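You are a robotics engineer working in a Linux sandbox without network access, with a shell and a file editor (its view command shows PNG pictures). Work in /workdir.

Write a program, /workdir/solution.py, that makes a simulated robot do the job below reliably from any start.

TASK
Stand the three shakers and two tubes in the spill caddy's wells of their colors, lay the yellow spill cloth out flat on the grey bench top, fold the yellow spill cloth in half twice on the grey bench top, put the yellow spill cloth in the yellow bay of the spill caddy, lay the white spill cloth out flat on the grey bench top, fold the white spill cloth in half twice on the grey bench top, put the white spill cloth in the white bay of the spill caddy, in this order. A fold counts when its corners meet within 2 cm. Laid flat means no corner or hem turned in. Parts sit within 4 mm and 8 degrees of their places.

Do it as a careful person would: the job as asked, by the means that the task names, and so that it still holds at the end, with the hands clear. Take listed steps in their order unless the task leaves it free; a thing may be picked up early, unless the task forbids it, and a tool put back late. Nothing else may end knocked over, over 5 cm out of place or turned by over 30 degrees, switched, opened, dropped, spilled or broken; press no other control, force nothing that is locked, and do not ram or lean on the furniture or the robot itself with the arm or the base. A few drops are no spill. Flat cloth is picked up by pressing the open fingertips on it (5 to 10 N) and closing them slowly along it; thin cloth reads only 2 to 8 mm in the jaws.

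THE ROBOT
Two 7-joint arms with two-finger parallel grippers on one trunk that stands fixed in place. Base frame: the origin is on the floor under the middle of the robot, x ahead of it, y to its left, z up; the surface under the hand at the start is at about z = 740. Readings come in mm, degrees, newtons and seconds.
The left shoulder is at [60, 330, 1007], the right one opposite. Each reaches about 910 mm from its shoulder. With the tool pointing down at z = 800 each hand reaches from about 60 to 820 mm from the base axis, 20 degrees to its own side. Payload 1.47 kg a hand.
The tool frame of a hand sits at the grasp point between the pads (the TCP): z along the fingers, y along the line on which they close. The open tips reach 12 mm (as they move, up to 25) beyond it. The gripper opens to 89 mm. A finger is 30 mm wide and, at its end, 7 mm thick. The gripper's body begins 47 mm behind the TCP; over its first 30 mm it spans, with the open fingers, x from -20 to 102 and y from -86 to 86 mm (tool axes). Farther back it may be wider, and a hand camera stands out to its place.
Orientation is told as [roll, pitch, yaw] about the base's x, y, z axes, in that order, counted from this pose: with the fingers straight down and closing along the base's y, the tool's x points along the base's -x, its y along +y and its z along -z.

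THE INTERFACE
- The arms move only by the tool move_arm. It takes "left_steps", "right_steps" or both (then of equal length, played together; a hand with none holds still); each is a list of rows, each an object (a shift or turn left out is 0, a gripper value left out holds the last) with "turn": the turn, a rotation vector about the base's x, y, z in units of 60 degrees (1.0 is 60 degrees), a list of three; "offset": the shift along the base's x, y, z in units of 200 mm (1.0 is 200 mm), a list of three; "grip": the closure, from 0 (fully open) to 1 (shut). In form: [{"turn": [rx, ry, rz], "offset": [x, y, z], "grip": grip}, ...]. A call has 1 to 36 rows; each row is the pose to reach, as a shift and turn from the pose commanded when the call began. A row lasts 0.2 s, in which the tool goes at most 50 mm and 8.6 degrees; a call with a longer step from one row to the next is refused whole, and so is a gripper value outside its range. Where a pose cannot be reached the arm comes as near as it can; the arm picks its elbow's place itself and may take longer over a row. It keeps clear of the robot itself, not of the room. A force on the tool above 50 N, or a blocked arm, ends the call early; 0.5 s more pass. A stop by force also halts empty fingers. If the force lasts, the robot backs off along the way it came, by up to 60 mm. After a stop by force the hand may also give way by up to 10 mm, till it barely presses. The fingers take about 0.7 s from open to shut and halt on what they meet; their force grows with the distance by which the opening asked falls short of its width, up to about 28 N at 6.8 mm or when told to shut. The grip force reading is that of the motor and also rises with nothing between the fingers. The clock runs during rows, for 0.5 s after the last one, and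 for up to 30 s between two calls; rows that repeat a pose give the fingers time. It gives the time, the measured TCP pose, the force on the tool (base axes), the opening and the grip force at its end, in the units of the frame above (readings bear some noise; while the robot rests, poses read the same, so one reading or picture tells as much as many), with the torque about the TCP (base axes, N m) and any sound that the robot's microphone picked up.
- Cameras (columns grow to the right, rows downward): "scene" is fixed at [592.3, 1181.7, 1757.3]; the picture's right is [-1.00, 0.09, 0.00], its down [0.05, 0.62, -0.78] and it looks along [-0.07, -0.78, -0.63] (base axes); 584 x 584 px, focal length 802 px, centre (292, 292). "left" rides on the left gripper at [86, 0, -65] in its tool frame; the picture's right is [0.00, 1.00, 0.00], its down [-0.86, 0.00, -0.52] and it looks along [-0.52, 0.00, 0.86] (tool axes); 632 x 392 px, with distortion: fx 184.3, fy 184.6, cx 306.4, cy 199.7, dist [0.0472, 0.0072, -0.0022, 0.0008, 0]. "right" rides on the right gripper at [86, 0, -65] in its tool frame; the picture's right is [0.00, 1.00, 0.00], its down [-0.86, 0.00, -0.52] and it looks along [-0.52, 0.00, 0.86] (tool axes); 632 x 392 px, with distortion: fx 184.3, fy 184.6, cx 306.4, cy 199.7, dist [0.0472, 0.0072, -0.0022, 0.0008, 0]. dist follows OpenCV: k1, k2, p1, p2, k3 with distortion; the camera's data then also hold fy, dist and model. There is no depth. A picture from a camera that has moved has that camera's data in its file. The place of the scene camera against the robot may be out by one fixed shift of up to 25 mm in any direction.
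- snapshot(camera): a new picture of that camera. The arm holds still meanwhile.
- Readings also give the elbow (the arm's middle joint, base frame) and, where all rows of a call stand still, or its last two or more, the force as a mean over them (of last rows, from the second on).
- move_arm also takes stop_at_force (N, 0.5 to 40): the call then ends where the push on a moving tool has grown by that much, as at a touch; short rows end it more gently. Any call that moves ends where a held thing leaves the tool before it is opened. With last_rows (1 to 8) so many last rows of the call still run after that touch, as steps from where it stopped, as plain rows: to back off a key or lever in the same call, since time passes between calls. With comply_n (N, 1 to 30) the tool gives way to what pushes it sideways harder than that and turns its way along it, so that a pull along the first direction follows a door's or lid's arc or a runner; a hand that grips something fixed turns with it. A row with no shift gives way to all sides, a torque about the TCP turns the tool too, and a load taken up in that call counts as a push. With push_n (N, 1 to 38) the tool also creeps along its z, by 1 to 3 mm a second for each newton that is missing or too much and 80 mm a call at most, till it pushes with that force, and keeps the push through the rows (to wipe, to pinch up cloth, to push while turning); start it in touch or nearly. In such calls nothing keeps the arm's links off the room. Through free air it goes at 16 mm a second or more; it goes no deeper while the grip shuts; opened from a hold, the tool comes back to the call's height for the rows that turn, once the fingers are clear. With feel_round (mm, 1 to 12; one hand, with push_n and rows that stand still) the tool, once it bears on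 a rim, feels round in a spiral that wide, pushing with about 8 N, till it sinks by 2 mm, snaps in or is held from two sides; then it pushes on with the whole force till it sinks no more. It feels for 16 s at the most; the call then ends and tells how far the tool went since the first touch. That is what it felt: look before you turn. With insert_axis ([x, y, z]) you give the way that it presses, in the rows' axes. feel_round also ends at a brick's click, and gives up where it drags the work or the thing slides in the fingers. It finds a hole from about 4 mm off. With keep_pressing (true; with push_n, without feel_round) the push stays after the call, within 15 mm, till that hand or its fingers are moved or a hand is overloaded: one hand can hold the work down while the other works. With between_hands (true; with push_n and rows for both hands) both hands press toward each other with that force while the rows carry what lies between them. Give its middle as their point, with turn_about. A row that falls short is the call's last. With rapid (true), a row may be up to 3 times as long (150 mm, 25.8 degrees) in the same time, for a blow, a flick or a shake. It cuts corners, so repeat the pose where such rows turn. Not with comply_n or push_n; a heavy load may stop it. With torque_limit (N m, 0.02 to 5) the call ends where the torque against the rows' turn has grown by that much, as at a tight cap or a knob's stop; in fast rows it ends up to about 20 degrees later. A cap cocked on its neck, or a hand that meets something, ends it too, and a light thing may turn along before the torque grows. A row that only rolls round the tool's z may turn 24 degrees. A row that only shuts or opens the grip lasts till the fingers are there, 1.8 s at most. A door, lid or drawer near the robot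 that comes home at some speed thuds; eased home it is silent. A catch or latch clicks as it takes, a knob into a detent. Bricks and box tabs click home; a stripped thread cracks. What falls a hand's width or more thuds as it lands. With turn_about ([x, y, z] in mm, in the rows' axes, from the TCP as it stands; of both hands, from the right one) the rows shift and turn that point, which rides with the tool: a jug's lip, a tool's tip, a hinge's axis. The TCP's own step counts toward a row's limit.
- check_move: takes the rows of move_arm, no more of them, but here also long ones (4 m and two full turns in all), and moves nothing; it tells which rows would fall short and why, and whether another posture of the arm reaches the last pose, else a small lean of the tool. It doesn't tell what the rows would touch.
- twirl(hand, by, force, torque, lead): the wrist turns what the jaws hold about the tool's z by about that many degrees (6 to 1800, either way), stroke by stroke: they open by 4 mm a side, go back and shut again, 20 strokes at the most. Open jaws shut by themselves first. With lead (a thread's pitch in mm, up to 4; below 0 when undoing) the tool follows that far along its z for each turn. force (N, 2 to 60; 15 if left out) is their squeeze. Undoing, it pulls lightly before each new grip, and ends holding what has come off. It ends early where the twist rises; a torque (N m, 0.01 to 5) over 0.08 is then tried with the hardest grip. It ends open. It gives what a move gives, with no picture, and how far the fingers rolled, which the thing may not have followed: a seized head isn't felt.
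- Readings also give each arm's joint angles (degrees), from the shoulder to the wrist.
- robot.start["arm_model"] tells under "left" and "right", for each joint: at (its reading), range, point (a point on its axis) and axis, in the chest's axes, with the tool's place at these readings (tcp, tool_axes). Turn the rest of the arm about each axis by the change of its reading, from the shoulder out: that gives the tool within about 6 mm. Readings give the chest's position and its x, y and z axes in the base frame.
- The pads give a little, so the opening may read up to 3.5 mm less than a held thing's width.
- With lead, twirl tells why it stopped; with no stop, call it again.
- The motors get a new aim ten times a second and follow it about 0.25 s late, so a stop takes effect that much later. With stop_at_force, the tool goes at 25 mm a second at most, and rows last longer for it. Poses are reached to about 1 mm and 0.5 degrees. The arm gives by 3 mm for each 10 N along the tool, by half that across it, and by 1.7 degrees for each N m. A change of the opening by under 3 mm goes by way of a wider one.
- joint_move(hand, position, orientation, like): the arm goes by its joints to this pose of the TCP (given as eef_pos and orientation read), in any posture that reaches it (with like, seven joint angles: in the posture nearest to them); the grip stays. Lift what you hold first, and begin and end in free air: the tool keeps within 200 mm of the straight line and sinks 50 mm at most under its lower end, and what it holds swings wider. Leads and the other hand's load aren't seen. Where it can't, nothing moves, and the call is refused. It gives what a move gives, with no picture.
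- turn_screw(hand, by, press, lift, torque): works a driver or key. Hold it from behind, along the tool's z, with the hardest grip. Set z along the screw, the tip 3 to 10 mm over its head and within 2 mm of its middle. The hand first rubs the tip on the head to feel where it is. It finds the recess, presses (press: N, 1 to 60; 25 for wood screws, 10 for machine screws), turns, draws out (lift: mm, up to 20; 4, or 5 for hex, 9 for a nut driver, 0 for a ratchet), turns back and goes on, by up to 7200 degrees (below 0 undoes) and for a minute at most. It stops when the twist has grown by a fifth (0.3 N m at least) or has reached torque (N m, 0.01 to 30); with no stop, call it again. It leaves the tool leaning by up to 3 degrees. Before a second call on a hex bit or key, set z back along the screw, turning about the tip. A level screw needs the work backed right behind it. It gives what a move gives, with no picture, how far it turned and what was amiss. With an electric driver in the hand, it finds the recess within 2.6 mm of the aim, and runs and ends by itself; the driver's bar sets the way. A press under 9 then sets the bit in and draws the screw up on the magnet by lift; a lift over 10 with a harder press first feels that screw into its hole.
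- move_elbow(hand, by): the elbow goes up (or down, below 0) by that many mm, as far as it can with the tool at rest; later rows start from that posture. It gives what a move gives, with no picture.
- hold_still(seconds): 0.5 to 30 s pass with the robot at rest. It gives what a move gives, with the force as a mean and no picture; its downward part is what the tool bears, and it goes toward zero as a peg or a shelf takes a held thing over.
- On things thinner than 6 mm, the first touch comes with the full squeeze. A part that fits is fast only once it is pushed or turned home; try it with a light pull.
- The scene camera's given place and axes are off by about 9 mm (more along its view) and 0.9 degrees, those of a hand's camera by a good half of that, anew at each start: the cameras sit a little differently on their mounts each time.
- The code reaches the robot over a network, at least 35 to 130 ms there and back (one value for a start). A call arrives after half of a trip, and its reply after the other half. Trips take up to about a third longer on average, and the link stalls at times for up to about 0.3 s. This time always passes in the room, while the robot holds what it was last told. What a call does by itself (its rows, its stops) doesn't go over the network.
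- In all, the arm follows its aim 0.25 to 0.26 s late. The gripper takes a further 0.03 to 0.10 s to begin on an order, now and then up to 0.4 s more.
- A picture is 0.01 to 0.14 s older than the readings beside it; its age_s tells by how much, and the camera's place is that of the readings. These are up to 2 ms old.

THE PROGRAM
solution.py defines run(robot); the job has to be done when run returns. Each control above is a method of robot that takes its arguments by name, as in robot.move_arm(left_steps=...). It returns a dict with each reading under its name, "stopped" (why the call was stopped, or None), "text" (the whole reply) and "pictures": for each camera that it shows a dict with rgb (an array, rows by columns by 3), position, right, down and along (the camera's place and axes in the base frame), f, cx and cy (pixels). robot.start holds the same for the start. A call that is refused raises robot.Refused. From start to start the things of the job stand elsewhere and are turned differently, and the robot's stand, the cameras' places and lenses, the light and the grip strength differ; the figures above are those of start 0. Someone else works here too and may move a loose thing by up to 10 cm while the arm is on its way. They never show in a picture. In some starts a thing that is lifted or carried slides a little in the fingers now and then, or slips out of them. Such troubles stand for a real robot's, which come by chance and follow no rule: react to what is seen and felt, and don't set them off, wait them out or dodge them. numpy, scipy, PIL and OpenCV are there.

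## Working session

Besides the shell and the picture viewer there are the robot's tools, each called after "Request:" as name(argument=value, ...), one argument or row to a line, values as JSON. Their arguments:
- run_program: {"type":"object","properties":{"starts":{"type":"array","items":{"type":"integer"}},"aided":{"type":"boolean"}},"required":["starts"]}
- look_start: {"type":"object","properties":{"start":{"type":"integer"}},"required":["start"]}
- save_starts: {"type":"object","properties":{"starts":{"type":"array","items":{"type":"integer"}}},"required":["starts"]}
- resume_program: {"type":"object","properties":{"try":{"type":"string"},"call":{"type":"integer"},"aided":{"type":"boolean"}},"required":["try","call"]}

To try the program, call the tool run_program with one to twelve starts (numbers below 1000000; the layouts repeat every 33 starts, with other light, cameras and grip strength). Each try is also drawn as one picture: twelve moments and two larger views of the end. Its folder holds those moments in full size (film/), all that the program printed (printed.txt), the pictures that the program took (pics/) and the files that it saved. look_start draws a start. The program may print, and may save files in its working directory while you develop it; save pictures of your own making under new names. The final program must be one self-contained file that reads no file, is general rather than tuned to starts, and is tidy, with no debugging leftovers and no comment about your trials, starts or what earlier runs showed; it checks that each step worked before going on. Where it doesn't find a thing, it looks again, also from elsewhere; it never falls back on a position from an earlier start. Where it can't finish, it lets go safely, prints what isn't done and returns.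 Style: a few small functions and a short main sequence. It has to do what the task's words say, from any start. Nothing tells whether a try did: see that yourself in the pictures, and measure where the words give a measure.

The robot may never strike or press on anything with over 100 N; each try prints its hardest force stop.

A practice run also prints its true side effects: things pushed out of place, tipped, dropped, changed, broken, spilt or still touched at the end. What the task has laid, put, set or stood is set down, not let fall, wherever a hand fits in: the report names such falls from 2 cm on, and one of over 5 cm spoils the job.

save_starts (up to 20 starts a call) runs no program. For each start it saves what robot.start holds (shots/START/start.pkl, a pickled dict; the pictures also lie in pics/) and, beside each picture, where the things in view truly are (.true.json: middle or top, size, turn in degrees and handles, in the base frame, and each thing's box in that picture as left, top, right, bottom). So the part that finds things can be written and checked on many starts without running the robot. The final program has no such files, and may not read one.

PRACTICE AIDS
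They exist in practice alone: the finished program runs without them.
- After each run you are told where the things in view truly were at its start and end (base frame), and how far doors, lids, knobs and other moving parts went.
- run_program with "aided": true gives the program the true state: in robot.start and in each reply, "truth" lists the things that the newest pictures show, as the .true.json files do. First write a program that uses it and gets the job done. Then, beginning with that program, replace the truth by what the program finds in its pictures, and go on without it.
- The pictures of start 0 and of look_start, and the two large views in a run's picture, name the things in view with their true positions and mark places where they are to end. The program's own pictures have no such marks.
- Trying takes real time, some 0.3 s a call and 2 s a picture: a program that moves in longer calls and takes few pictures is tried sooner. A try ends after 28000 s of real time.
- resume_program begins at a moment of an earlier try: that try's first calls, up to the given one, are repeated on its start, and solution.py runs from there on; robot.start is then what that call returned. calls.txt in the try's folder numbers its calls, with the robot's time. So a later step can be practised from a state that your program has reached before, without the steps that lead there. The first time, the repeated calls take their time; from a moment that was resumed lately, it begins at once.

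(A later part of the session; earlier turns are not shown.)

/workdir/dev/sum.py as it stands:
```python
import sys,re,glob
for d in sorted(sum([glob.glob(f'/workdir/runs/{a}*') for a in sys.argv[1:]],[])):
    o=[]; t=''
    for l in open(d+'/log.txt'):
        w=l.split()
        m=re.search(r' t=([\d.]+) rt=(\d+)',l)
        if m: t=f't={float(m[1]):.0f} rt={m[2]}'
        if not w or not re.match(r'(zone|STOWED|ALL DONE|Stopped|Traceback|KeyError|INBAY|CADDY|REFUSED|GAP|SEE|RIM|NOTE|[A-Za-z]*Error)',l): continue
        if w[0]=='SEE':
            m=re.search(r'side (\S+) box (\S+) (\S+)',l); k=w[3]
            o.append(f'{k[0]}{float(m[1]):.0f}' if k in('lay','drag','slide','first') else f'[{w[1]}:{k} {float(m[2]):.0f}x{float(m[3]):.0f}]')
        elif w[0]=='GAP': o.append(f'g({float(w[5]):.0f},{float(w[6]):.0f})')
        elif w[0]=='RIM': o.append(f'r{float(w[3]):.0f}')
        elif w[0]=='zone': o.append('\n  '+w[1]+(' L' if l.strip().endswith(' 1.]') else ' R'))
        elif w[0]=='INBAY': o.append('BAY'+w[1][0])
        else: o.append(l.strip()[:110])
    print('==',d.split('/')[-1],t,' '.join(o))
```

View /workdir/dev/view/a.png

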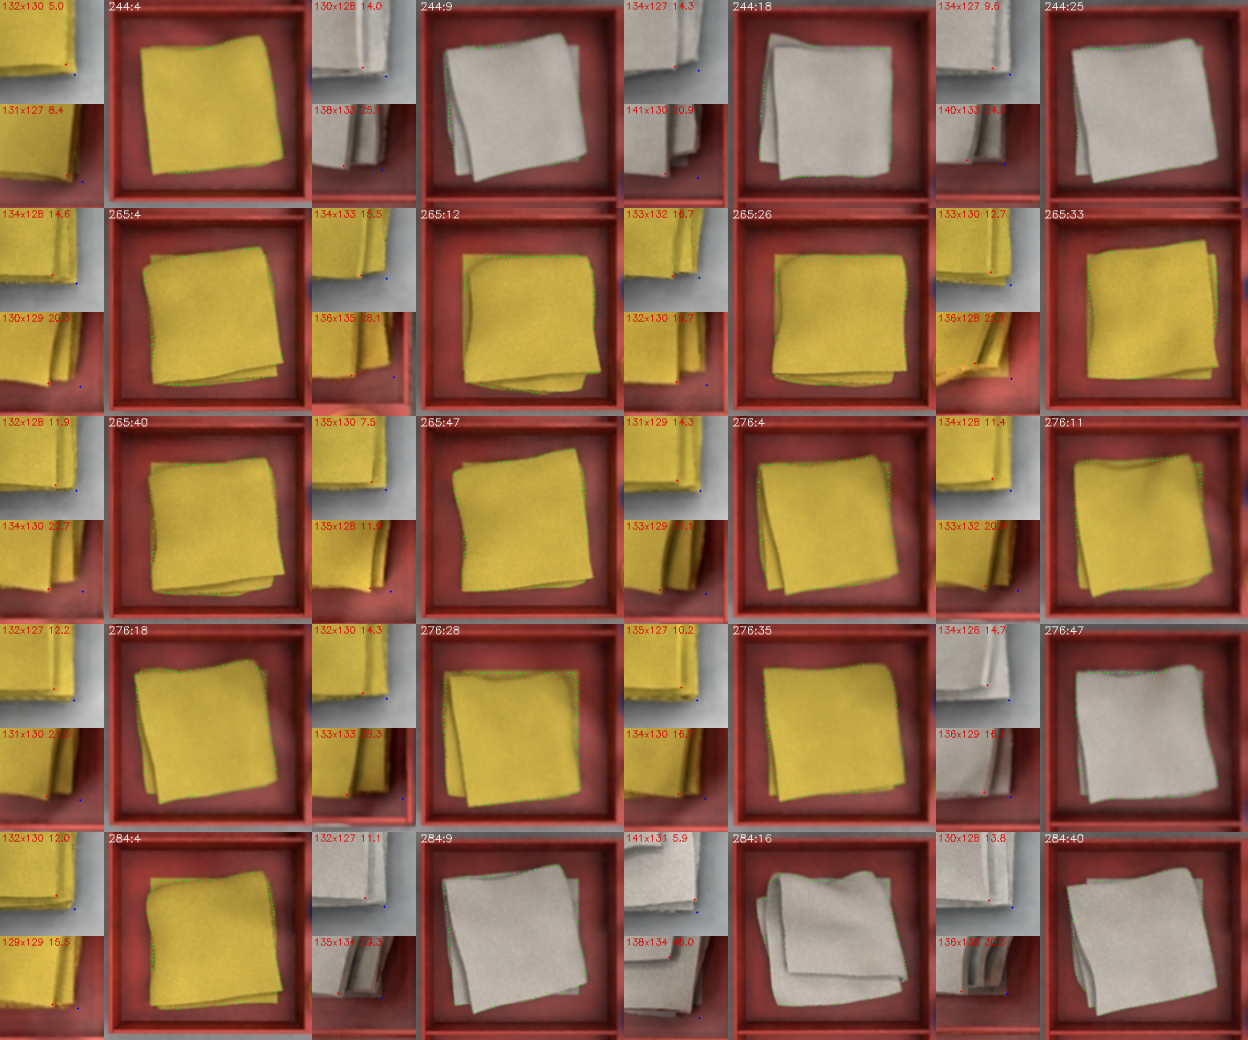

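```bash
cd /workdir; cat dev/parts/70_cloth.py dev/parts/60_outline.py
```

```text
# ---------------------------------------------------------------- handling a cloth

LAYER = 2.2                 # thickness of one layer of cloth
PINCH = 50.0                # opening from which a pleat is pinched up
ABOVE = 880.0
OUT, HOME = np.array([1.0, 0.0]), np.array([-1.0, 0.0])


def choose_zone(room, colour):
    """The middle of the free lane on the bench in which that cloth is laid out and folded."""
    xy = BENCH_GRID.xy[BENCH_GRID.xy[..., 0] < 680]
    right = max([room.low[1], *xy[beyond_caddy(room.caddy, xy) < 8][:, 1]])
    left = room.high[1] - (160 if colour == "yellow" else 20)
    y = (left + right) / 2 if left - right < 440 else np.clip(20, right + 220, left - 220)
    room.zone = np.array([room.low[0] + 200, y])


def holding(rig, hands):
    return all(rig.opening(hand) > 1.2 for hand in hands)


def keeping_still(side, least=10):
    """The stance for which the finger on that side stays where it is while the jaws move."""
    return lambda opening: pose(-np.array(side) * max(opening, least) / 2, 0, 0)


def withdraw(rig, hands):
    """Draws open fingers back along the tool, then up."""
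    clear = {hand: drawn_back(rig.aim[hand], 45) for hand in hands}
    rig.move({hand: [p, within_reach(hand, pose(p, max(ABOVE + 40, p[2]), p[3]))] for hand, p in clear.items()}, step=25)


def release(rig, hands, opening=PINCH, still=(0.0, 0.0)):
    """Lets go of the cloth, after lowering it if it still hangs from a hand."""
    aloft = [hand for hand in hands if holding(rig, [hand]) and rig.pose[hand][2] > BENCH + 85]
    if aloft:
        rig.move({hand: at_height(rig.aim[hand], ABOVE - 30) for hand in aloft}, step=25)
        rig.move({hand: at_height(rig.aim[hand], BENCH + 55) for hand in aloft}, step=12, stop_at_force=4)
    thickness = max(10, *(rig.opening(hand) for hand in hands))
    openings = [0, *np.linspace(thickness, opening, 6)[1:], opening] if any(still) else [opening]
    rig.fingers(hands, openings, keeping_still(still, thickness))
    withdraw(rig, hands)


def hover(rig, grips, width):
    if len(grips) == 1:
        (hand, p), = grips.items()
        way = [at_height(p, TRAVEL - 30)] * (gap(p, rig.aim[hand]) > 150) + [at_height(p, ABOVE)]
        travel(rig, hand, way, opening=width)
    else:
        rig.move({hand: [at_height(p, TRAVEL - 30), at_height(p, ABOVE)] for hand, p in grips.items()}, opening=width, settle=1)


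def pinch(rig, grips, width=PINCH, force=7):
    """Pinches up a pleat with each hand; a hand that comes up empty tries again, wider and harder."""
    hover(rig, grips, width)
    empty = dict(grips)
    for jaws, push in ((width, force), (width + 14, force + 3)):
        rig.move({hand: raised(p, 32) for hand, p in empty.items()}, step=25, settle=1, opening=jaws)
        rig.move(empty, step=6, stop_at_force=5)
        rig.fingers(list(empty), [jaws, jaws, jaws, jaws / 2, 0, 0], push_n=push)
        print("PINCH", jaws, push, [rig.opening(hand) for hand in grips])  #DEV
        empty = {hand: p for hand, p in grips.items() if not holding(rig, [hand])}
        if not empty:
            return True
        rig.move({hand: raised(rig.aim[hand], 32) for hand in empty})
    release(rig, list(grips))
    return False


def trail(end, direction, profile):
    """Poses that come to `end` in that direction; the profile gives how far back and how much higher each is."""
    return [end + [*(-back * direction), up, 0, 0, 0] for back, up in profile]


def strip_off(rig, room, hand):
    """Frees a hand of a cloth that may have caught on a finger: trails it onto the lane, where the other hand pins it."""
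    helper, side = other(hand), np.array([0.0, SIDE[hand]])
    way = trail(tips_at(room.zone + 40 * side, 14, 90 * SIDE[hand], -22 * side), side, ((190, 270), (170, 170), (30, 16), (0, 0)))
    pin = tips_at(room.zone - 40 * side, LAYER, 90 * SIDE[helper], 22 * side)
    travel(rig, hand, way[0], opening=36)
    rig.move({hand: way[:-1]}, step=28)
    rig.move({hand: way[-1]}, step=12, stop_at_force=5)
    rig.move({helper: [at_height(pin, TRAVEL - 30) - [*(80 * side), 0, 0, 0, 0], raised(pin, 40)]}, step=30, opening=24, settle=1)
    rig.move({helper: pin}, step=6, stop_at_force=5)
    rig.fingers([helper], [24] * 4, push_n=12, keep_pressing=True)
    for leaving in (hand, helper):
        back = drawn_back(rig.aim[leaving], 110)
        rig.move({leaving: [back, at_height(back, TRAVEL - 30) + [0, 60 * SIDE[leaving], 0, 0, 0, 0]]}, step=20)


def see_cloth(rig, room, colour):
    """The cloth's outline. If it is not where it was left, the fingers are cleared and the whole bench is searched."""
    for _ in range(3):
        expected = room.cloths.setdefault(colour, room.zone)
        outline = trace_cloth(rig, room, colour)
        if outline is not None and gap(outline.centre, expected) < 175:
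            return outline
        print("NOTE cloth lost", expected, outline and outline.centre)  #DEV
        for hand in HANDS:
            strip_off(rig, room, hand)
        survey(rig, room)
    raise Trouble(f"the {colour} cloth was not found")


def easiest_grip(room, spots):
    """The handiest way to pinch at one of the (rating, spot, height, turn) given, as (hand, pose)."""
    options, obstacles = [], room.obstacles(None)
    for (rating, spot, height, turn), hand, flip, lean in itertools.product(spots, HANDS, (0, 180), (0, 15, 30, 42)):
        p = tips_at(spot, height + lean / 5, wrist_turn(hand, spot, turn + flip), lean * towards(bearing(hand, spot)))
        home = pose(room.zone, 900, p[3])
        reach = way_slack(hand, [p, at_height(p, TRAVEL - 30), home])
        if reach > 3 and room.inside(spot) > 30 and room.clearance(p, PINCH, obstacles) > 5:
            options.append((rating + lean / 20 - min(reach, 60) / 200 + room.chance.random() / 2, hand, p))
    if not options:
        raise Trouble("the cloth is out of reach")
    return min(options, key=lambda option: option[0])[1:]


def slide_in(rig, room, outline):
    """Draws the cloth over the bench to the middle of the lane, by the rim that faces it."""
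    way = room.zone + [20, 0] - outline.centre
    rim = outline.rim(outline.centre, unit(way))
    hand, p = easiest_grip(room, [(back / 30 + swing / 30, rim - back * unit(way), LAYER, heading(way) + 90 + swing)
                                  for back in (32, 60, 90) for swing in (0, 45, 90)])
    if pinch(rig, {hand: p}):
        end = tips_at(p[:2] + way, 8, p[3])
        rig.move({hand: [raised(p, 10), raised(end, 4), end]}, step=30)
        release(rig, [hand], still=-unit(way))


def corner_spots(outline):
    """Places for pinching the cloth, as easiest_grip takes them; free corners are best."""
    yield 4, outline.centre, LAYER, 0
    for corner in outline.corners:
        inward = unit(corner.back + corner.ahead)
        depth = np.clip(27 / math.tan(math.radians(min(corner.angle, 120) / 2)) + 9, 32, 55)
        yield doubt(corner), corner.place + depth * inward, LAYER, heading(inward)


def drag_out(rig, room, spots):
    """Lifts the cloth by one of those spots till it hangs free, and draws it out along the lane; tells whether it got hold."""
    hand, p = easiest_grip(room, spots)
    if not pinch(rig, {hand: p}):
        return False
    x, y = room.low[0] + 85, room.zone[1]
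    turn = wrist_turn(hand, room.zone, 90 * SIDE[hand])
    lift = [at_height(p, 860), at_height(p, 950), within_reach(hand, pose((x + 290, y), 1090, turn, (20, 0)))]
    if rig.move({hand: lift}, step=35, settle=3):
        rig.move({hand: [lift[-1] + [10, 0, -20, 0, 0, 0], pose((x + 40, y), 810, turn), tips_at((x, y), 8, turn)]}, step=28)
    release(rig, [hand])
    return True


def doubt(corner):
    """Near zero for what looks like a free corner of the cloth; pointed tips mostly hide one."""
    return min(corner.flaw, 1.4 if corner.angle < 75 else 2.2)


def end_grip(outline, corner, side, chord, turning):
    """The spot nearest to a corner where both fingers, closing across the rim, stand on cloth; and the rim's way."""
    rim = side if side @ chord > 0.6 and corner.flaw < 1.5 else chord
    inward = turning * perp(rim)
    for along, deep in sorted(itertools.product(range(20, 84, 5), range(29, 60, 5)), key=lambda step: step[0] + 1.5 * step[1]):
        spot = corner.place + along * rim + deep * inward
        if all(outline.depth(spot + u * rim + v * inward) > 0 for u in (-8, 8) for v in (-25, 27)):
            return spot, heading(-rim)
    return None


def hem_way(room, turns, width, direction):
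    """The ways of both hands that lay a hanging sheet down along the lane."""
    end = room.low[0] + (105 if direction[0] < 0 else 365)
    profile = ((290, 234), (282, 206), (205, 168), (30, 16), (0, 0))
    ways = {hand: trail(tips_at((end, room.zone[1] + SIDE[hand] * width / 2), 7, turns[hand]), direction, profile) for hand in HANDS}
    for way in ways.values():
        way[0][4] = way[1][4] = 8.0 * (direction[0] < 0)
    return ways


def swing_round(grips, ends):
    """Ways of both hands up from their grips and on to those poses, in which the line between them turns evenly."""
    first, last = (np.array([at_height(grips[hand], 900) for hand in HANDS]), np.array([ends[hand] for hand in HANDS]))
    before, after = (pair[0, :2] - pair[1, :2] for pair in (first, last))
    ways = {hand: [] for hand in HANDS}
    for share in np.linspace(0, 1, 5):
        pair = first + share * (last - first)
        half = towards(heading(before) + share * wrap(heading(after) - heading(before))) * np.interp(share, (0, 1), (gap(*first), gap(*last))) / 2
        for hand, p in zip(HANDS, pair):
            ways[hand].append(pose(pair[:, :2].mean(axis=0) + SIDE[hand] * half, *p[2:4], p[4:]))
    return ways


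def edge_grips(room, outline, first, second):
    """Poses for both hands on the rim between two corners, their turns and the direction for laying it; or None.

    The sheet is laid toward the strip of cloth outside the grips, which would otherwise end up turned over.
    """
    chord = unit(second.place - first.place)
    ends = [end_grip(outline, first, first.ahead, chord, 1), end_grip(outline, second, second.back, -chord, -1)]
    if None in ends:
        return None
    width, obstacles = gap(ends[0][0], ends[1][0]), room.obstacles(None)
    for flips in ((0, 0), (180, 0), (0, 180)):
        splay = np.clip((135 + sum(flips) / 3.6 - width) / 3, 0, 20)
        for order, direction in sorted(((ends, HOME), (ends[::-1], OUT)), key=lambda way: way[0][1][0][1] - way[0][0][0][1] + 30 * way[1][0]):
            line = unit(order[0][0] - order[1][0])
            swing = wrap(90 - heading(line))
            grips, turns = {}, {}
            for hand, (spot, outward), flip in zip(HANDS, order, flips):
                grips[hand] = tips_at(spot, LAYER + splay / 5, wrist_turn(hand, spot, outward + flip), -splay * SIDE[hand] * line)
                turns[hand] = grips[hand][3] + swing + wrap(90 * SIDE[hand] + flip - grips[hand][3] - swing)
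            ways = hem_way(room, turns, max(width, 170), direction)
            lifts = swing_round(grips, {hand: way[0] - [0, 0, 0, 0, 0, SIDE[hand] * splay] for hand, way in ways.items()})
            if abs(swing) < 120 and splay < 20 and all(
                    way_slack(hand, [at_height(grips[hand], TRAVEL - 30), grips[hand], *lifts[hand], *ways[hand]]) > 0
                    and room.clearance(grips[hand], PINCH, obstacles) > 5 for hand in HANDS) and all(
                    hand_distance(left, PINCH, hand_points(right, PINCH)) > 4 for left, right in zip(*lifts.values())):
                return grips, turns, direction
    return None


def find_hem(room, outline, shun):
    """A plan for lifting the cloth by the two corners that most likely end one hem, or None.

    The longer the vector `shun`, the more the rim on that side is avoided.
    """
    rated = []
    for first, second in itertools.permutations(outline.corners, 2):
        length = gap(first.place, second.place)
        outward = -perp(unit(second.place - first.place))
        outside = (outline.between(first, second) - first.place) @ outward
        if 150 < length < 285 and outside.max() < 45:
            odd = doubt(first) + doubt(second) + abs(length - SHEET + 5) / 35 + (outside.max() - outside.min()) / 25
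            rated.append((odd + max(shun @ outward, 0) + room.chance.random() / 2, first, second))
    plans = (edge_grips(room, outline, first, second) for _, first, second in sorted(rated, key=lambda pair: pair[0]))
    return next((plan for plan in plans if plan is not None), None)


def lay_out(rig, room, grips, turns, direction, doubled):
    """Lifts the cloth by one hem with both hands, draws the hem taut and lays the sheet down.

    A `doubled` cloth is pinched lightly, so that its lower layer stays behind.
    """
    if not pinch(rig, grips, *((42, 3.5) if doubled else (PINCH, 6))):
        return
    start = hem_way(room, turns, gap(*grips.values()), direction)
    for hand, way in start.items():
        way[0][5] = -SIDE[hand] * np.linalg.norm(grips[hand][4:])
    if rig.move(swing_round(grips, {hand: way[0] for hand, way in start.items()}), step=30, settle=3):
        rig.move({hand: way[0] for hand, way in hem_way(room, turns, SHEET - 20, direction).items()}, step=2.5, stop_at_force=1.5)
        width = gap(*rig.aim.values()) - 12
        print("taut", gap(*grips.values()), width, rig.force(LEFT), rig.force(RIGHT), direction, grips)  #DEV
        rig.move(hem_way(room, turns, width, direction), step=25)
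    release(rig, HANDS, still=-direction)


def is_flat(outline, least_side):
    _, _, length, width = outline.box()
    square = len(outline.corners) == 4 and all(corner.flaw < 1.5 and corner.angle < 106 for corner in outline.corners)
    return square and width > SHEET - 12 and outline.area > max(0.95 * length * width, least_side ** 2)


def flatten(rig, room, colour, shun):
    """Lays the cloth out by its hems till it is flat; where no hem shows, draws it out by one corner."""
    near_misses = 0
    while rig.has_time():
        outline = see_cloth(rig, room, colour)
        if is_flat(outline, SHEET - 9 - min(0.5 * near_misses, 5)):
            return outline
        near_misses += outline.area > 0.88 * SHEET ** 2
        plan, shun = find_hem(room, outline, shun), np.zeros(2)
        if gap(outline.centre, room.zone) > 160:
            P["tag"] = "slide"  #DEV
            slide_in(rig, room, outline)
        elif plan is None:
            P["tag"] = "drag"  #DEV
            drag_out(rig, room, corner_spots(outline))
        else:
            P["tag"] = "lay"  #DEV
            lay_out(rig, room, *plan, doubled=150 ** 2 < outline.area < 195 ** 2)
            shun = 1.8 * plan[2]
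        room.cloths[colour] = room.zone + [30, 0]
    raise Trouble(f"the time ran out before the {colour} cloth lay flat")


# ---------------------------------------------------------------- seeing a cloth

SHEET = 250.0               # side of a spill cloth
CLOTH = BENCH + 3.0


def yellowness(rgb):
    hue = hue_and_saturation(rgb)[0]
    return (1 - rgb[..., 2] / rgb[..., 1]) * (abs(hue - 52) < 20) / 0.7


def whiteness(rgb):
    smooth = cv2.GaussianBlur(rgb, (0, 0), 1.0)
    vivid = ndimage.binary_dilation(hue_and_saturation(smooth)[1] > 0.24, iterations=2)
    level = 3 * warmth(smooth) + np.log(rgb[..., 1])
    dull = ~vivid & (rgb[..., 1] > 0.5 * np.median(rgb[..., 1]))
    return (level - np.percentile(level[dull], 42)) * ~vivid / 0.45 if dull.any() else 0 * level


CLOTH_FEATURES = {"yellow": yellowness, "white": whiteness}
Corner = collections.namedtuple("Corner", "place back ahead angle flaw index")


class Outline:
    """The rim of a cloth as seen from above: points 1 mm apart, anticlockwise, and its corners."""

    def __init__(self, mask, grid):
        contour = max(cv2.findContours(mask.astype(np.uint8), cv2.RETR_EXTERNAL, cv2.CHAIN_APPROX_NONE)[0], key=len)
        loop = ndimage.gaussian_filter1d(grid.place(contour[:, 0, ::-1]), 1.2, axis=0, mode="wrap")
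        loop = np.vstack([loop, loop[:1]])
        run = np.r_[0, np.cumsum(np.linalg.norm(np.diff(loop, axis=0), axis=1))]
        self.points = np.stack([np.interp(np.arange(run[-1]), run, loop[:, k]) for k in (0, 1)], 1)
        self.area, self.centre = mask.sum() * grid.step ** 2, grid.xy[mask].mean(axis=0)
        self.corners = [self.corner(index) for index in self.bends()]

    def depth(self, xy):
        """How far a point lies inside the outline; below zero outside."""
        return cv2.pointPolygonTest(self.points.astype(np.float32), (float(xy[0]), float(xy[1])), True)

    def rim(self, inside, out):
        """Where a line from a point inside the outline leaves it."""
        return next(inside + d * out for d in itertools.count() if self.depth(inside + d * out) < 0.5)

    def side(self, direction):
        """The outward direction of that side of the outline which most nearly faces this way."""
        long = self.box()[1]
        return max((long, -long, perp(long), -perp(long)), key=lambda side: side @ direction)

    def between(self, first, second):
        """The points from one corner anticlockwise to another."""
        return np.roll(self.points, -first.index, 0)[:(second.index - first.index) % len(self.points) + 1]

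    def bends(self, reach=22):
        back, ahead = (np.roll(self.points, k, 0) - self.points for k in (reach, -reach))
        angles = np.degrees(np.arctan2(ahead[:, 0] * back[:, 1] - ahead[:, 1] * back[:, 0], (back * ahead).sum(1))) % 360
        return np.flatnonzero((angles < 140) & (angles == ndimage.minimum_filter1d(angles, 2 * reach + 1, mode="wrap")))

    def corner(self, index):
        """The bend at that point; its flaw is near zero if it is sharp and square, like a corner of the cloth."""
        lines = []
        for sign in (-1, 1):
            side = self.points.take(index + sign * np.arange(8, 42), axis=0, mode="wrap")
            direction = np.linalg.svd(side - side.mean(0))[2][0]
            lines += [side.mean(0), direction * np.sign(direction @ (side[-1] - side[0]))]
        start, back, end, ahead = lines
        tip = start + back * np.linalg.lstsq(np.c_[back, -ahead], end - start, rcond=None)[0][0]
        blunt = np.linalg.norm(self.points - tip, axis=1).min()
        angle = math.degrees(math.acos(np.clip(back @ ahead, -1, 1)))
        flaw = abs(angle - 88) / 16 + max(blunt - 2, 0) / 4
        return Corner(tip if blunt < 6 else self.points[index], back, ahead, angle, flaw, index)

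    def box(self):
        """The smallest rectangle round the cloth: its middle, the direction of its long side, and both sides."""
        middle, sides, turn = cv2.minAreaRect(self.points.astype(np.float32))
        return np.array(middle), towards(turn + 90 * (sides[1] > sides[0])), max(sides), min(sides)


def cloth_mask(views, room, colour, grid):
    """The cells covered by that cloth, and the cells that are in sight."""
    feature, seen = mosaic(views, grid, CLOTH, CLOTH_FEATURES[colour])
    valid = seen & (beyond_caddy(room.caddy, grid.xy) > 2) & (room.inside(grid.xy) > (14 if colour == "white" else -80))
    bare = (valid & ~ndimage.binary_dilation(feature > 0.45, iterations=int(12 / grid.step))).astype(np.float32)
    blur = lambda image: cv2.GaussianBlur(image, (0, 0), 45 / grid.step)
    mask = valid & (feature - blur(feature * bare) / (blur(bare) + 0.02) > 0.45)
    mask = ndimage.binary_fill_holes(ndimage.binary_closing(mask, iterations=2))
    return biggest_blob(ndimage.binary_opening(mask)), seen


def trace_cloth(rig, room, colour):
    """The cloth's outline, from as many pictures as it takes to see all round it; None if it is not there."""
    views, spot = [], room.cloths[colour]
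    while True:
        hand = RIGHT if gap(room.cloths[colour], shoulder(RIGHT)) < 760 and room.cloths[colour][1] < room.zone[1] + 170 else LEFT
        views.append(look_at(rig, hand, spot, 1120))
        grid = Grid.around(room.cloths[colour], 330, 1.5)
        mask, seen = cloth_mask(views, room, colour, grid)
        if mask.sum() * grid.step ** 2 < 3000:
            return None
        room.cloths[colour] = grid.xy[mask].mean(axis=0)
        unseen = ndimage.binary_dilation(mask, iterations=4) & ~seen
        if not unseen.any() or len(views) == 3:
            report(Outline(mask, grid), views, colour)  #DEV
            return Outline(mask, grid)
        spot = (grid.xy[biggest_blob(unseen)].mean(axis=0) * 2 + room.cloths[colour]) / 3


def report(o, views, colour):  #DEV
    import glob  #DEV
    g = Grid.around(o.centre, 210, 1.25); im = np.dstack([mosaic(views, g, CLOTH, lambda r: r[..., k])[0] for k in (2, 1, 0)])  #DEV
    im = np.clip(im, 0, 255).astype("u1")[::-1, ::-1].copy(); px = lambda p: tuple(int(v) for v in ((g.xy[-1, -1] - p) / 1.25)[::-1])  #DEV
    for p in o.points[::12]: cv2.circle(im, px(p), 0, (0, 0, 255), 1)  #DEV
    for c in o.corners: cv2.putText(im, f"{c.angle:.0f}/{c.flaw:.1f}", px(c.place), 0, .4, (255, 0, 0), 1)  #DEV
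    n = len(glob.glob("o_*.png")); b = o.box()  #DEV
    cv2.putText(im, f"{P.get('tag', '')} {o.area ** .5:.0f} {b[2]:.0f}x{b[3]:.0f}", (3, 330), 0, .5, (0, 0, 255), 1); cv2.imwrite(f"o_{n:02d}_{colour}.png", im)  #DEV
    print("SEE", n, colour, P.get("tag"), len(views), o.centre, f"side {o.area ** .5:.1f} box {b[2]:.1f} {b[3]:.1f}", [(round(c.angle), round(float(c.flaw), 1)) for c in o.corners])  #DEV
P = {}  #DEV
```

```bash
cd /workdir; cat dev/wrapper.py; cat dev/devx2.py; cat dev/seq.py; python3 dev/sum.py 024 | grep -A14 -E "start(244|284|287)" | cut -c1-900 | head -70
```

```text
import sys; sys.path.insert(0,'/workdir/dev')
import sol, devx2
from dbg import *
END=1797953561
def run(robot):
    np.set_printoptions(precision=1,suppress=True,linewidth=250)
    s=Spy(robot); s.stop=END; n=start_no(); sol.P['bias']=0.7*(n%2)
    if n in (265,276):
        pa=sol.put_away
        def first(rig,room,colour):
            if colour=='yellow':
                sol.choose_zone(room,colour); print('NOTE blind strip_off')
                for h in sol.HANDS: sol.strip_off(rig,room,h)
            pa(rig,room,colour)
        sol.put_away=first
    try: sol.run(s)
    except Exception: print(traceback.format_exc()[-100:])
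from sol import *
from devx import save,u8,text
def close(rgb,outline,outer,short):
    im=u8(rgb*165/np.median(rgb[:40,:40,1])); px=lambda p:tuple(int(x) for x in ((p+64)/.6)[::-1])
    cv2.circle(im,px(outer-short+2),1,(0,0,255),-1); cv2.circle(im,px(outer),1,(255,0,0),-1); im=im[10:140,10:140].transpose(1,0,2).copy()
    b=outline.box(); g=np.linalg.norm(np.maximum(short-5.5,0)); text(im,f'{b[2]:.0f}x{b[3]:.0f} {g:.1f}'); save(im,P['tag'])
    print('GAP',P['tag'],f'{b[2]:.0f} {b[3]:.0f} short {short[0]-5.5:.1f} {short[1]-5.5:.1f} gap {g:.1f}')
def bay(view,room,colour,grid,mask):
    a=np.arange(-104,104,.8); u=towards(room.caddy[2]); xy=bay_middle(room,colour)+a[None,:,None]*u-a[:,None,None]*perp(u)
    rgb=view.sample(np.dstack([xy,np.full(xy.shape[:2],754.)]))[0]; im=u8(rgb*175/np.percentile(rgb[...,1],90))
    ij=((xy-grid.low)/grid.step).round().astype(int).clip(0,mask.shape[0]-1); m=mask[ij[...,0],ij[...,1]]
    im[m&~ndimage.binary_erosion(m)&(np.indices(m.shape).sum(0)%5==0)]=(0,255,0); save(im,'view')
P['close']=close; P['bay']=bay
"""seq.py run scale start:a-b ... : outline pictures, 7 per row"""
import sys,glob,cv2,numpy as np
run,scale=sys.argv[1],float(sys.argv[2]); ims=[]; W=int(__import__('os').environ.get('W',7))
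for spec in sys.argv[3:]:
    s,r=spec.split(':'); a,b=map(int,r.split('-')); row=[]
    for k in range(a,b+1):
        for f in glob.glob(f'/workdir/runs/{run}_start{s}/o_{k:02d}_*'):
            im=cv2.resize(cv2.imread(f),None,fx=scale,fy=scale,interpolation=cv2.INTER_AREA); cv2.putText(im,f'{s}:{k}',(2,12),0,.4,(255,255,255),1); row.append(im)
    ims+=row+[0*row[0]]*(-len(row)%W)
cv2.imwrite('/workdir/dev/view/a.png',np.vstack([np.hstack(ims[i:i+W]) for i in range(0,len(ims),W)]))
== 024_start244 t=3409 rt=4617 
  yellow R f146 s214 l241 l241 [4:fold1 258x130] g(-3,-1) g(9,-1) r10 [5:fold2 132x130] g(3,4) r12 BAYT g(8,1) STOWED yellow 
  white R f152 s164 l235 l243 [10:fold1 254x130] g(-2,-2) g(6,-1) r9 [11:fold2 130x128] g(14,3) r12 BAYT g(25,-1) 
  white R f159 l169 l237 l233 l243 [17:fold1 254x129] g(-2,0) g(4,-2) r14 [18:fold2 128x128] g(22,4) r12 [19:even 130x128] g(17,-1) r14 [20:even 134x126] g(14,-1) r15 BAYT g(21,-1) 
  white R f169 l170 l224 l244 [25:fold1 256x129] g(-2,-1) g(4,-2) r9 [26:fold2 134x127] g(10,1) r13 BAYT g(24,-1) 
  white R f178 l150 d162 l155 l162 l171 l148 l162 l184 l236 l241 [38:fold1 267x124] [39:fold1 267x126] l244 l241 [42:fold1 270x123] [43:fold1 270x123] l241 l243 [46:fold1 272x126] [47:fold1 272x125] l244 [49:fold1 278x130] [50:fold1 278x130] l241 l241 [53:fold1 272x125] [54:fold1 272x126] l245 [56:fold1 258x129] g(-1,-1) g(34,-10) [57:fold1 258x129] l164 l190 l157 l176 l188 l245 [64:fold1 252x129] g(-2,0) g(0,-2) r16 [65:fold2 133x127] g(26,0) 
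  white R f127 d218 l244 [69:fold1 259x128] g(-2,2) g(14,-0) [70:fold1 259x128] l173 l172 l147 l174 l240 l241 [77:fold1 261x123] g(-2,1) g(32,-0) [78:fold1 261x124] l242 [80:fold1 257x128] g(-2,-1) g(44,-12) [81:fold1 257x128] l244 [83:fold1 254x127] g(-2,-2) g(46,-8) [84:fold1 254x127] l244 Traceback (most recent call last): KeyError: 'time is up' Stopped, because 'time is up'. Not done: the white cloth. yError('time is up') KeyError: 'time is up'
== 024_start265 t=3326 rt=4642 NOTE blind strip_off 
  yellow R f146 s185 l186 l243 [4:fold1 256x128] g(-2,-2) g(9,-0) r9 [5:fold2 134x128] g(14,3) r11 BAYT g(20,-1) 
  yellow R f178 l239 l241 [9:fold1 252x129] g(-2,-1) g(4,-1) r13 [10:fold2 132x128] g(24,6) r11 [11:even 134x133] g(16,-1) r11 BAYT g(28,-2) 
  yellow R f147 d164 l201 l170 l178 l225 l239 l243 l244 [21:fold1 270x130] [22:fold1 270x130] l242 [24:fold1 260x129] g(-2,-1) g(14,-0) [25:fold1 260x129] l186 l232 l241 l241 [30:fold1 260x128] g(-1,1) g(12,-2) r8 [31:fold2 139x128] g(37,17) 
  yellow R f131 d158 d154 l179 l242 [37:fold1 254x127] g(-1,-1) g(3,-1) r15 [38:fold2 133x128] g(19,2) r11 [39:even 132x131] g(18,-1) r13 [40:even 133x132] g(17,-2) r12 BAYT g(20,-1) 
  yellow R f143 l208 l241 l240 l235 l239 l242 [48:fold1 252x129] g(-2,-2) g(2,-1) r9 [49:fold2 133x130] g(11,6) r11 BAYT g(24,8) 
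  yellow R f150 l182 l212 l243 l242 [55:fold1 254x128] g(-3,-1) g(2,-1) r9 [56:fold2 132x128] g(12,0) r12 BAYT g(23,-2) 
  yellow R f144 d160 l152 s152 l173 l242 [63:fold1 270x165] [64:fold1 272x166] l236 l240 l240 l238 l241 [70:fold1 259x129] g(-3,-2) g(12,-0) r9 [71:fold2 135x130] g(7,2) r9 BAYT g(12,-1) STOWED yellow 
--
== 024_start284 t=3420 rt=4643 NOTE caddy seen at [ 566.9 -611.1  105. ] [ 570.2 -626.5  105. ] 
  yellow R f150 s231 l241 [3:fold1 254x129] g(0,-1) g(5,-1) r8 [4:fold2 132x130] g(10,6) r12 BAYT g(16,-1) STOWED yellow 
  white R f138 s164 l151 l187 l225 l242 [11:fold1 254x129] g(-2,-1) g(5,-1) r8 [12:fold2 132x127] g(11,3) r11 BAYT g(29,-0) 
  white R f154 l135 l154 l238 l241 [18:fold1 271x127] [19:fold1 271x127] l244 [21:fold1 264x131] g(-2,2) g(7,-2) r8 [22:fold2 141x131] g(-2,6) r10 BAYT g(19,42) 
  white R f152 d133 l183 l226 l242 [28:fold1 260x129] g(-3,-1) g(14,-1) [29:fold1 260x129] l159 l170 l183 l171 l193 l180 l182 l186 l223 l244 l236 l241 [42:fold1 257x128] g(-2,-1) g(18,-0) [43:fold1 257x128] l244 [45:fold1 254x127] g(-2,-1) g(35,0) [46:fold1 253x127] l244 [48:fold1 255x125] g(-2,-1) g(38,-2) [49:fold1 255x126] l242 [51:fold1 256x126] g(-1,-1) g(47,1) [52:fold1 255x126] l238 l242 l241 [56:fold1 251x131] g(-3,-1) g(2,-1) r15 [57:fold2 131x128] g(22,2) r11 [58:even 133x131] g(18,-1) r14 [59:even 135x131] g(20,-1) 
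  white R f126 d160 d155 d136 d179 l217 l240 l242 [68:fold1 258x125] g(-2,3) g(30,-3) [69:fold1 258x124] l244 [71:fold1 266x128] [72:fold1 266x127] l139 l171 l242 l241 [77:fold1 254x128] g(-2,-1) g(4,-1) r7 [78:fold2 130x128] g(14,2) r11 BAYT g(30,-2) 
  white R f163 d166 l241 [82:fold1 252x127] g(-1,1) g(35,-2) [83:fold1 252x126] Traceback (most recent call last): KeyError: 'time is up' Stopped, because 'time is up'. Not done: the white cloth. yError('time is up') KeyError: 'time is up'
== 024_start285 t=3260 rt=4674 
  yellow R f154 s185 l154 l178 l219 l240 l243 [7:fold1 271x126] [8:fold1 270x126] l242 l241 [11:fold1 255x131] g(6,-2) g(-1,-3) r10 [12:fold2 132x132] g(24,-1) r11 [13:even 141x132] g(20,-2) r11 [14:even 137x136] g(23,-2) 
  yellow R f132 d179 l234 l240 l241 l243 [21:fold1 254x129] g(-3,-2) g(5,-2) r8 [22:fold2 132x129] g(14,1) r10 BAYT g(12,1) STOWED yellow 
  white R f145 s165 l158 l230 l233 l240 l235 l240 [31:fold1 260x131] g(-2,-1) g(11,-1) r7 [32:fold2 136x130] g(22,22) 
  white R f129 d179 l162 l155 d138 d166 l175 l181 l204 l239 l240 l222 l241 [46:fold1 252x129] g(-2,-2) g(5,-1) r16 [47:fold2 132x129] g(22,2) r11 [48:even 133x131] g(17,2) r11 [49:even 133x131] g(20,0) 
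  white R f127 d166 l226 l152 l179 l176 l176 l223 l240 l234 l245 [61:fold1 256x129] g(-4,-0) g(9,-1) r8 [62:fold2 133x130] g(16,2) r12 BAYT g(28,-1) 
  white R f136 d181 l240 l240 l204 l194 l240 l227 l238 l238 l238 l229 l234 l242 l239 l228 l156 Traceback (most recent call last): KeyError: 'time is up' Stopped, because 'time is up'. Not done: the white cloth. yError('time is up') KeyError: 'time is up'
== 024_start287 t=3324 rt=4647 
  yellow R f144 s167 l164 l224 l233 l244 [6:fold1 272x127] [7:fold1 273x127] l244 l241 [10:fold1 262x128] g(-3,0) g(21,-2) [11:fold1 262x129] l242 l239 l237 l243 l241 [17:fold1 262x131] g(-3,-1) g(9,-3) r11 [18:fold2 135x131] g(8,16) r12 [19:even 134x132] g(6,18) r12 [20:even 134x132] g(4,14) r13 BAYT g(7,16) 
  yellow R f178 l164 l181 l241 l241 l240 l243 [28:fold1 256x128] g(-3,1) g(5,-1) r8 [29:fold2 136x129] g(8,2) r11 BAYT g(32,18) 
  yellow R f177 l171 l242 [33:fold1 256x130] g(-1,1) g(6,-1) r9 [34:fold2 134x128] g(14,2) r12 BAYT g(25,-0) 
  yellow R f163 l156 l198 l198 l201 l241 [41:fold1 251x133] g(-3,-1) g(-1,-2) r7 [42:fold2 158x148] 
  yellow R f143 d190 l241 l237 l241 [48:fold1 268x126] [49:fold1 269x127] l244 l242 [52:fold1 272x128] [53:fold1 272x129] l242 l240 l242 [57:fold1 255x129] g(-2,-1) g(6,-1) r8 [58:fold2 136x129] g(32,8) 
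  yellow R f129 d167 l245 [62:fold1 258x130] g(-3,-1) g(8,-1) r8 [63:fold2 134x129] g(10,2) r11 BAYT g(23,-0) 
  yellow R f181 l186 l215 l241 l241 l243 [70:fold1 254x130] g(-3,-2) g(2,-1) r15 [71:fold2 133x130] g(26,-1) r11 [72:even 133x131] g(22,-2) r12 [73:even 135x132] g(23,-2) 
  yellow R f129 d200 l225 l244 [78:fold1 256x129] g(-2,-2) g(5,-2) r9 [79:fold2 134x132] g(12,6) r9 BAYT Traceback (most recent call last): KeyError: 'time is up' Stopped, because 'time is up'. Not done: the yellow cloth, the white cloth. yError('time is up') KeyError: 'time is up'
== 024_start290 t=1507 rt=2050 
  yellow R f148 s181 l161 l156 l161 l154 l163 l160 l157 l191 l241 l240 l241 l235 l239 [15:fold1 254x126] g(-2,-0) g(-2,-2) r8 [16:fold2 140x133] g(33,-13) 
  yellow R f131 d174 l224 l240 l241 l241 [23:fold1 256x130] g(-2,-1) g(10,-0) r9 [24:fold2 134x130] g(9,3) r12 BAYT g(15,8) STOWED yellow 
  white R f142 s171 l242 [28:fold1 255x130] g(-1,-1) g(5,-1) r9 [29:fold2 130x129] g(6,2) r12 BAYT g(6,-1) STOWED white ALL DONE
== 024_start292 t=915 rt=1279 
  yellow R f148 s214 l239 l243 [4:fold1 255x129] g(-1,-1) g(4,-1) r8 [5:fold2 134x130] g(11,4) r10 BAYT g(13,-1) STOWED yellow 
```

```bash
cd /workdir; W=5 python3 dev/seq.py 024 0.8 244:40-49 284:44-51
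```

```text
(no output)
```

View /workdir/dev/view/a.png

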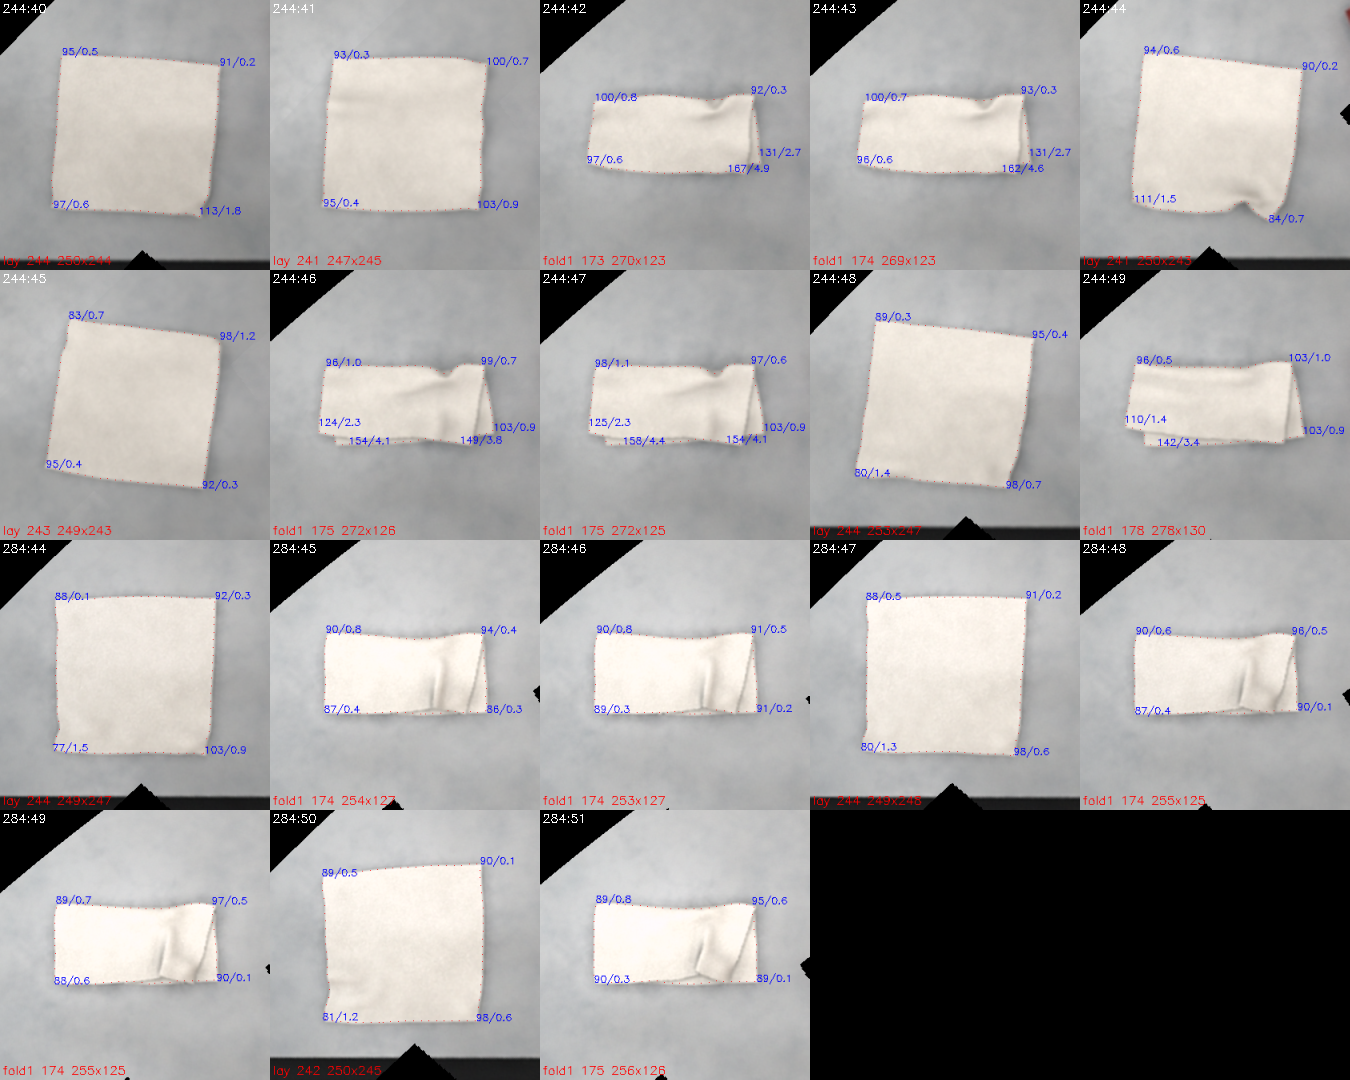

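```bash
cd /workdir; cat dev/dbg.py; grep -n -B14 -A12 "^bay " runs/024_start244/log.txt | sed -n 28,56p | cut -c1-260; ls runs/024_start244/pics | head -20; ls runs/024_start244 | head -30
```

```text
"""wraps the robot for logging; redirects prints to log.txt"""
import sys,os,time,json,traceback,numpy as np
class Spy:
    def __init__(s,robot):
        s.r=robot; s.Refused=robot.Refused; s.start=robot.start; s.n=0; s.t=0; s.t0=time.time(); s.truth={}; s.quiet=False; s.stop=1e12
        s.keep(robot.start)
        s.out=sys.stdout; sys.stdout=open('log.txt','w',buffering=1)
    def keep(s,r):
        for t in r.get('truth',[]): s.truth[t['name']]=t
    def __getattr__(s,name):
        def call(**kw):
            if time.time()>s.stop: raise KeyError('time is up')
            try: r=getattr(s.r,name)(**kw)
            except s.Refused as e: print('REFUSED',name,str(e)[:200]); raise
            s.n+=1; s.keep(r); s.t=r.get('t',s.t)
            if name=='snapshot': print(f'   #{s.n} snap',(sorted(__import__('glob').glob('pics/*.png')) or [kw['camera']])[-1]); return r
            hs=[h for h in ('left','right') if h+'_steps' in kw or kw.get('hand')==h]
            o={k:v for k,v in kw.items() if not k.endswith('_steps')}
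            if 't' in r:
                print(f"   #{s.n} t={r['t']} rt={time.time()-s.t0:.0f}",name if name!='move_arm' else '',o or '',*[f"{h[0].upper()}{len(kw.get(h+'_steps',[]))} {r[h+'_eef_pos']} {r[h+'_orientation']} F{r[h+'_contact_force']} w{r[h+'_opening']} g{r[h+'_grip_force']} J{[round(j) for j in r[h+'_joint angles']]} E{[round(j) for j in r[h+'_elbow']]}" for h in hs])
            for l in r['text'].split('\n'):
                if not l.startswith(('t:','left_','right_','chest','left joints','right joints')): print('   TEXT',l[:260])
            return r
        return call
def start_no(): return int(os.getcwd().split('start')[-1])
--
388-GAP fold2 130 128 short 13.7 2.9 gap 14.0
389-   #297 t=640.7 rt=801   R15 [460.5, 193.8, 880.4] [-0.1, 0.1, -136.7] F[-0.4, 0.1, 0.4] w68.7 g0.1 J[48, 43, 7, 70, -5, 68, 12] E[215, -152, 1188]
390-   #298 t=642.5 rt=802   R6 [457.9, 196.1, 794.0] [7.4, 0.0, -136.9] F[0.1, -1.0, 0.0] w68.7 g0.0 J[53, 50, 4, 72, -12, 60, 18] E[214, -122, 1155]
391-   #299 t=644.2 rt=804  {'stop_at_force': 5} R5 [458.5, 196.3, 768.9] [7.5, 0.1, -136.9] F[-0.9, -1.3, 2.8] w69.3 g1.0 J[53, 52, 4, 72, -12, 58, 18] E[220, -118, 1145]
392-   #300 t=645.6 rt=807  {'push_n': 10} R4 [460.7, 195.6, 765.2] [7.9, 0.3, -137.1] F[-1.9, -2.0, 7.1] w70.5 g3.1 J[53, 53, 3, 72, -12, 57, 19] E[218, -118, 1141]
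393-share -1.00 drop 9.8 z -4.4 [-2.  -1.   7.1]
394-   #301 t=647.2 rt=810  {'push_n': 10} R5 [460.9, 195.4, 764.1] [8.5, 0.2, -137.1] F[-2.2, -3.7, 11.0] w71.1 g3.7 J[53, 53, 3, 71, -13, 58, 19] E[219, -116, 1142]
395-share -0.40 drop 11.0 z -4.9 [-2.3 -2.7 11. ]
396-   #302 t=651.5 rt=822  {'push_n': 10} R13 [474.6, 184.2, 772.5] [20.1, 0.5, -136.9] F[1.3, -1.5, 11.9] w11.6 g20.5 J[59, 55, -3, 67, -19, 64, 24] E[199, -100, 1129]
397-RIM 62.0 4 11.6 20.5
398-   #303 t=655.0 rt=830   R14 [504.8, 140.9, 891.9] [-0.6, -0.5, -136.6] F[-0.3, -0.3, -0.1] w10.3 g17.7 J[41, 40, 8, 73, -5, 68, 6] E[228, -178, 1197]
399-   #304 t=658.4 rt=837   R14 [405.8, -126.5, 990.3] [-0.2, 0.0, 148.8] F[-0.1, -0.4, 0.8] w10.3 g17.3 J[31, -14, 0, 128, 0, 66, 62] E[42, -343, 1305]
400-   #305 t=661.6 rt=844   R13 [327.7, -388.8, 990.6] [-0.2, 0.3, 67.4] F[-0.3, -0.6, 0.4] w9.9 g16.9 J[1, -42, -10, 148, -8, 74, 108] E[-97, -344, 1260]
401-   #306 snap pics/354_right.png
402:bay -90 cost -1.8 quarter -135 [ 328.2 -388.1  901.5 -112.7    0.     0. ]
403-   #307 t=667.1 rt=858   R23 [439.9, -435.1, 784.5] [15.2, 0.1, 67.2] F[-0.8, 0.7, 4.6] w10.3 g18.1 J[2, 15, -18, 130, 8, 51, 90] E[184, -342, 1274]
404-   #308 t=669.4 rt=863   R7 [457.1, -441.9, 783.0] [15.2, 0.1, 67.2] F[-0.2, 0.4, -0.1] w50.0 g0.0 J[1, 18, -18, 126, 9, 52, 90] E[199, -345, 1268]
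405-   #309 t=671.3 rt=865   R6 [468.6, -447.0, 920.3] [-0.1, -0.1, 67.0] F[-0.5, 0.0, 0.0] w50.0 g0.1 J[3, -6, -19, 131, -2, 54, 99] E[80, -347, 1304]
406-   #310 t=673.9 rt=867   R10 [370.8, -413.9, 938.3] [-4.8, 9.0, 137.1] F[0.2, 0.8, 0.1] w88.8 g0.1 J[9, -39, -23, 156, -19, 52, 42] E[-82, -370, 1263]
407-   #311 t=674.9 rt=867 move_elbow {'hand': 'right', 'by': 150} R0 [371.2, -414.1, 938.5] [-4.7, 9.0, 137.0] F[0.3, 0.6, -0.5] w88.8 g0.1 J[1, -37, -15, 156, -12, 50, 37] E[-76, -343, 1270]
408-   TEXT right hand out of reach, approached as far as the arm can: row 1
409-   #312 t=676.7 rt=868   R6 [333.0, -400.2, 946.1] [-0.2, 13.9, 165.4] F[0.4, 0.2, -0.5] w88.8 g0.1 J[4, -54, -18, 164, -19, 56, 15] E[-144, -363, 1224]
410-   #313 t=677.8 rt=869 move_elbow {'hand': 'right', 'by': 150} R0 [333.0, -400.3, 946.0] [-0.2, 13.8, 165.4] F[-0.9, 0.3, 0.6] w88.8 g0.2 J[-4, -52, -10, 164, -11, 54, 9] E[-138, -327, 1229]
411-   TEXT right hand out of reach, approached as far as the arm can: row 1
412-   #314 snap pics/362_right.png
413-INBAY True (array([ 403.5, -420.8]), array([-0.5,  0.9]), 137.5792236328125, 133.03379821777344) 128.93893903704964
414-   #315 t=680.4 rt=871   R9 [469.2, -439.8, 822.5] [0.1, 16.7, 157.3] F[-0.3, 0.3, -0.3] w88.8 g0.0 J[-4, -1, -12, 152, -11, 12, 17] E[105, -345, 1301]
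--
000_left.json
000_left.png
000_right.json
000_right.png
000_scene.json
000_scene.png
006_left.json
006_left.png
007_right.json
007_right.png
009_left.json
009_left.png
010_right.json
010_right.png
013_left.json
013_left.png
014_right.json
014_right.png
019_right.json
019_right.png
calls.txt
film
film.png
log.txt
o_00_yellow.png
o_01_yellow.png
o_02_yellow.png
o_03_yellow.png
o_04_yellow.png
o_05_yellow.png
o_06_white.png
o_07_white.png
o_08_white.png
o_09_white.png
o_10_white.png
o_11_white.png
o_12_white.png
o_13_white.png
o_14_white.png
o_15_white.png
o_16_white.png
o_17_white.png
o_18_white.png
o_19_white.png
o_20_white.png
o_21_white.png
o_22_white.png
o_23_white.png
o_24_white.png
o_25_white.png
```

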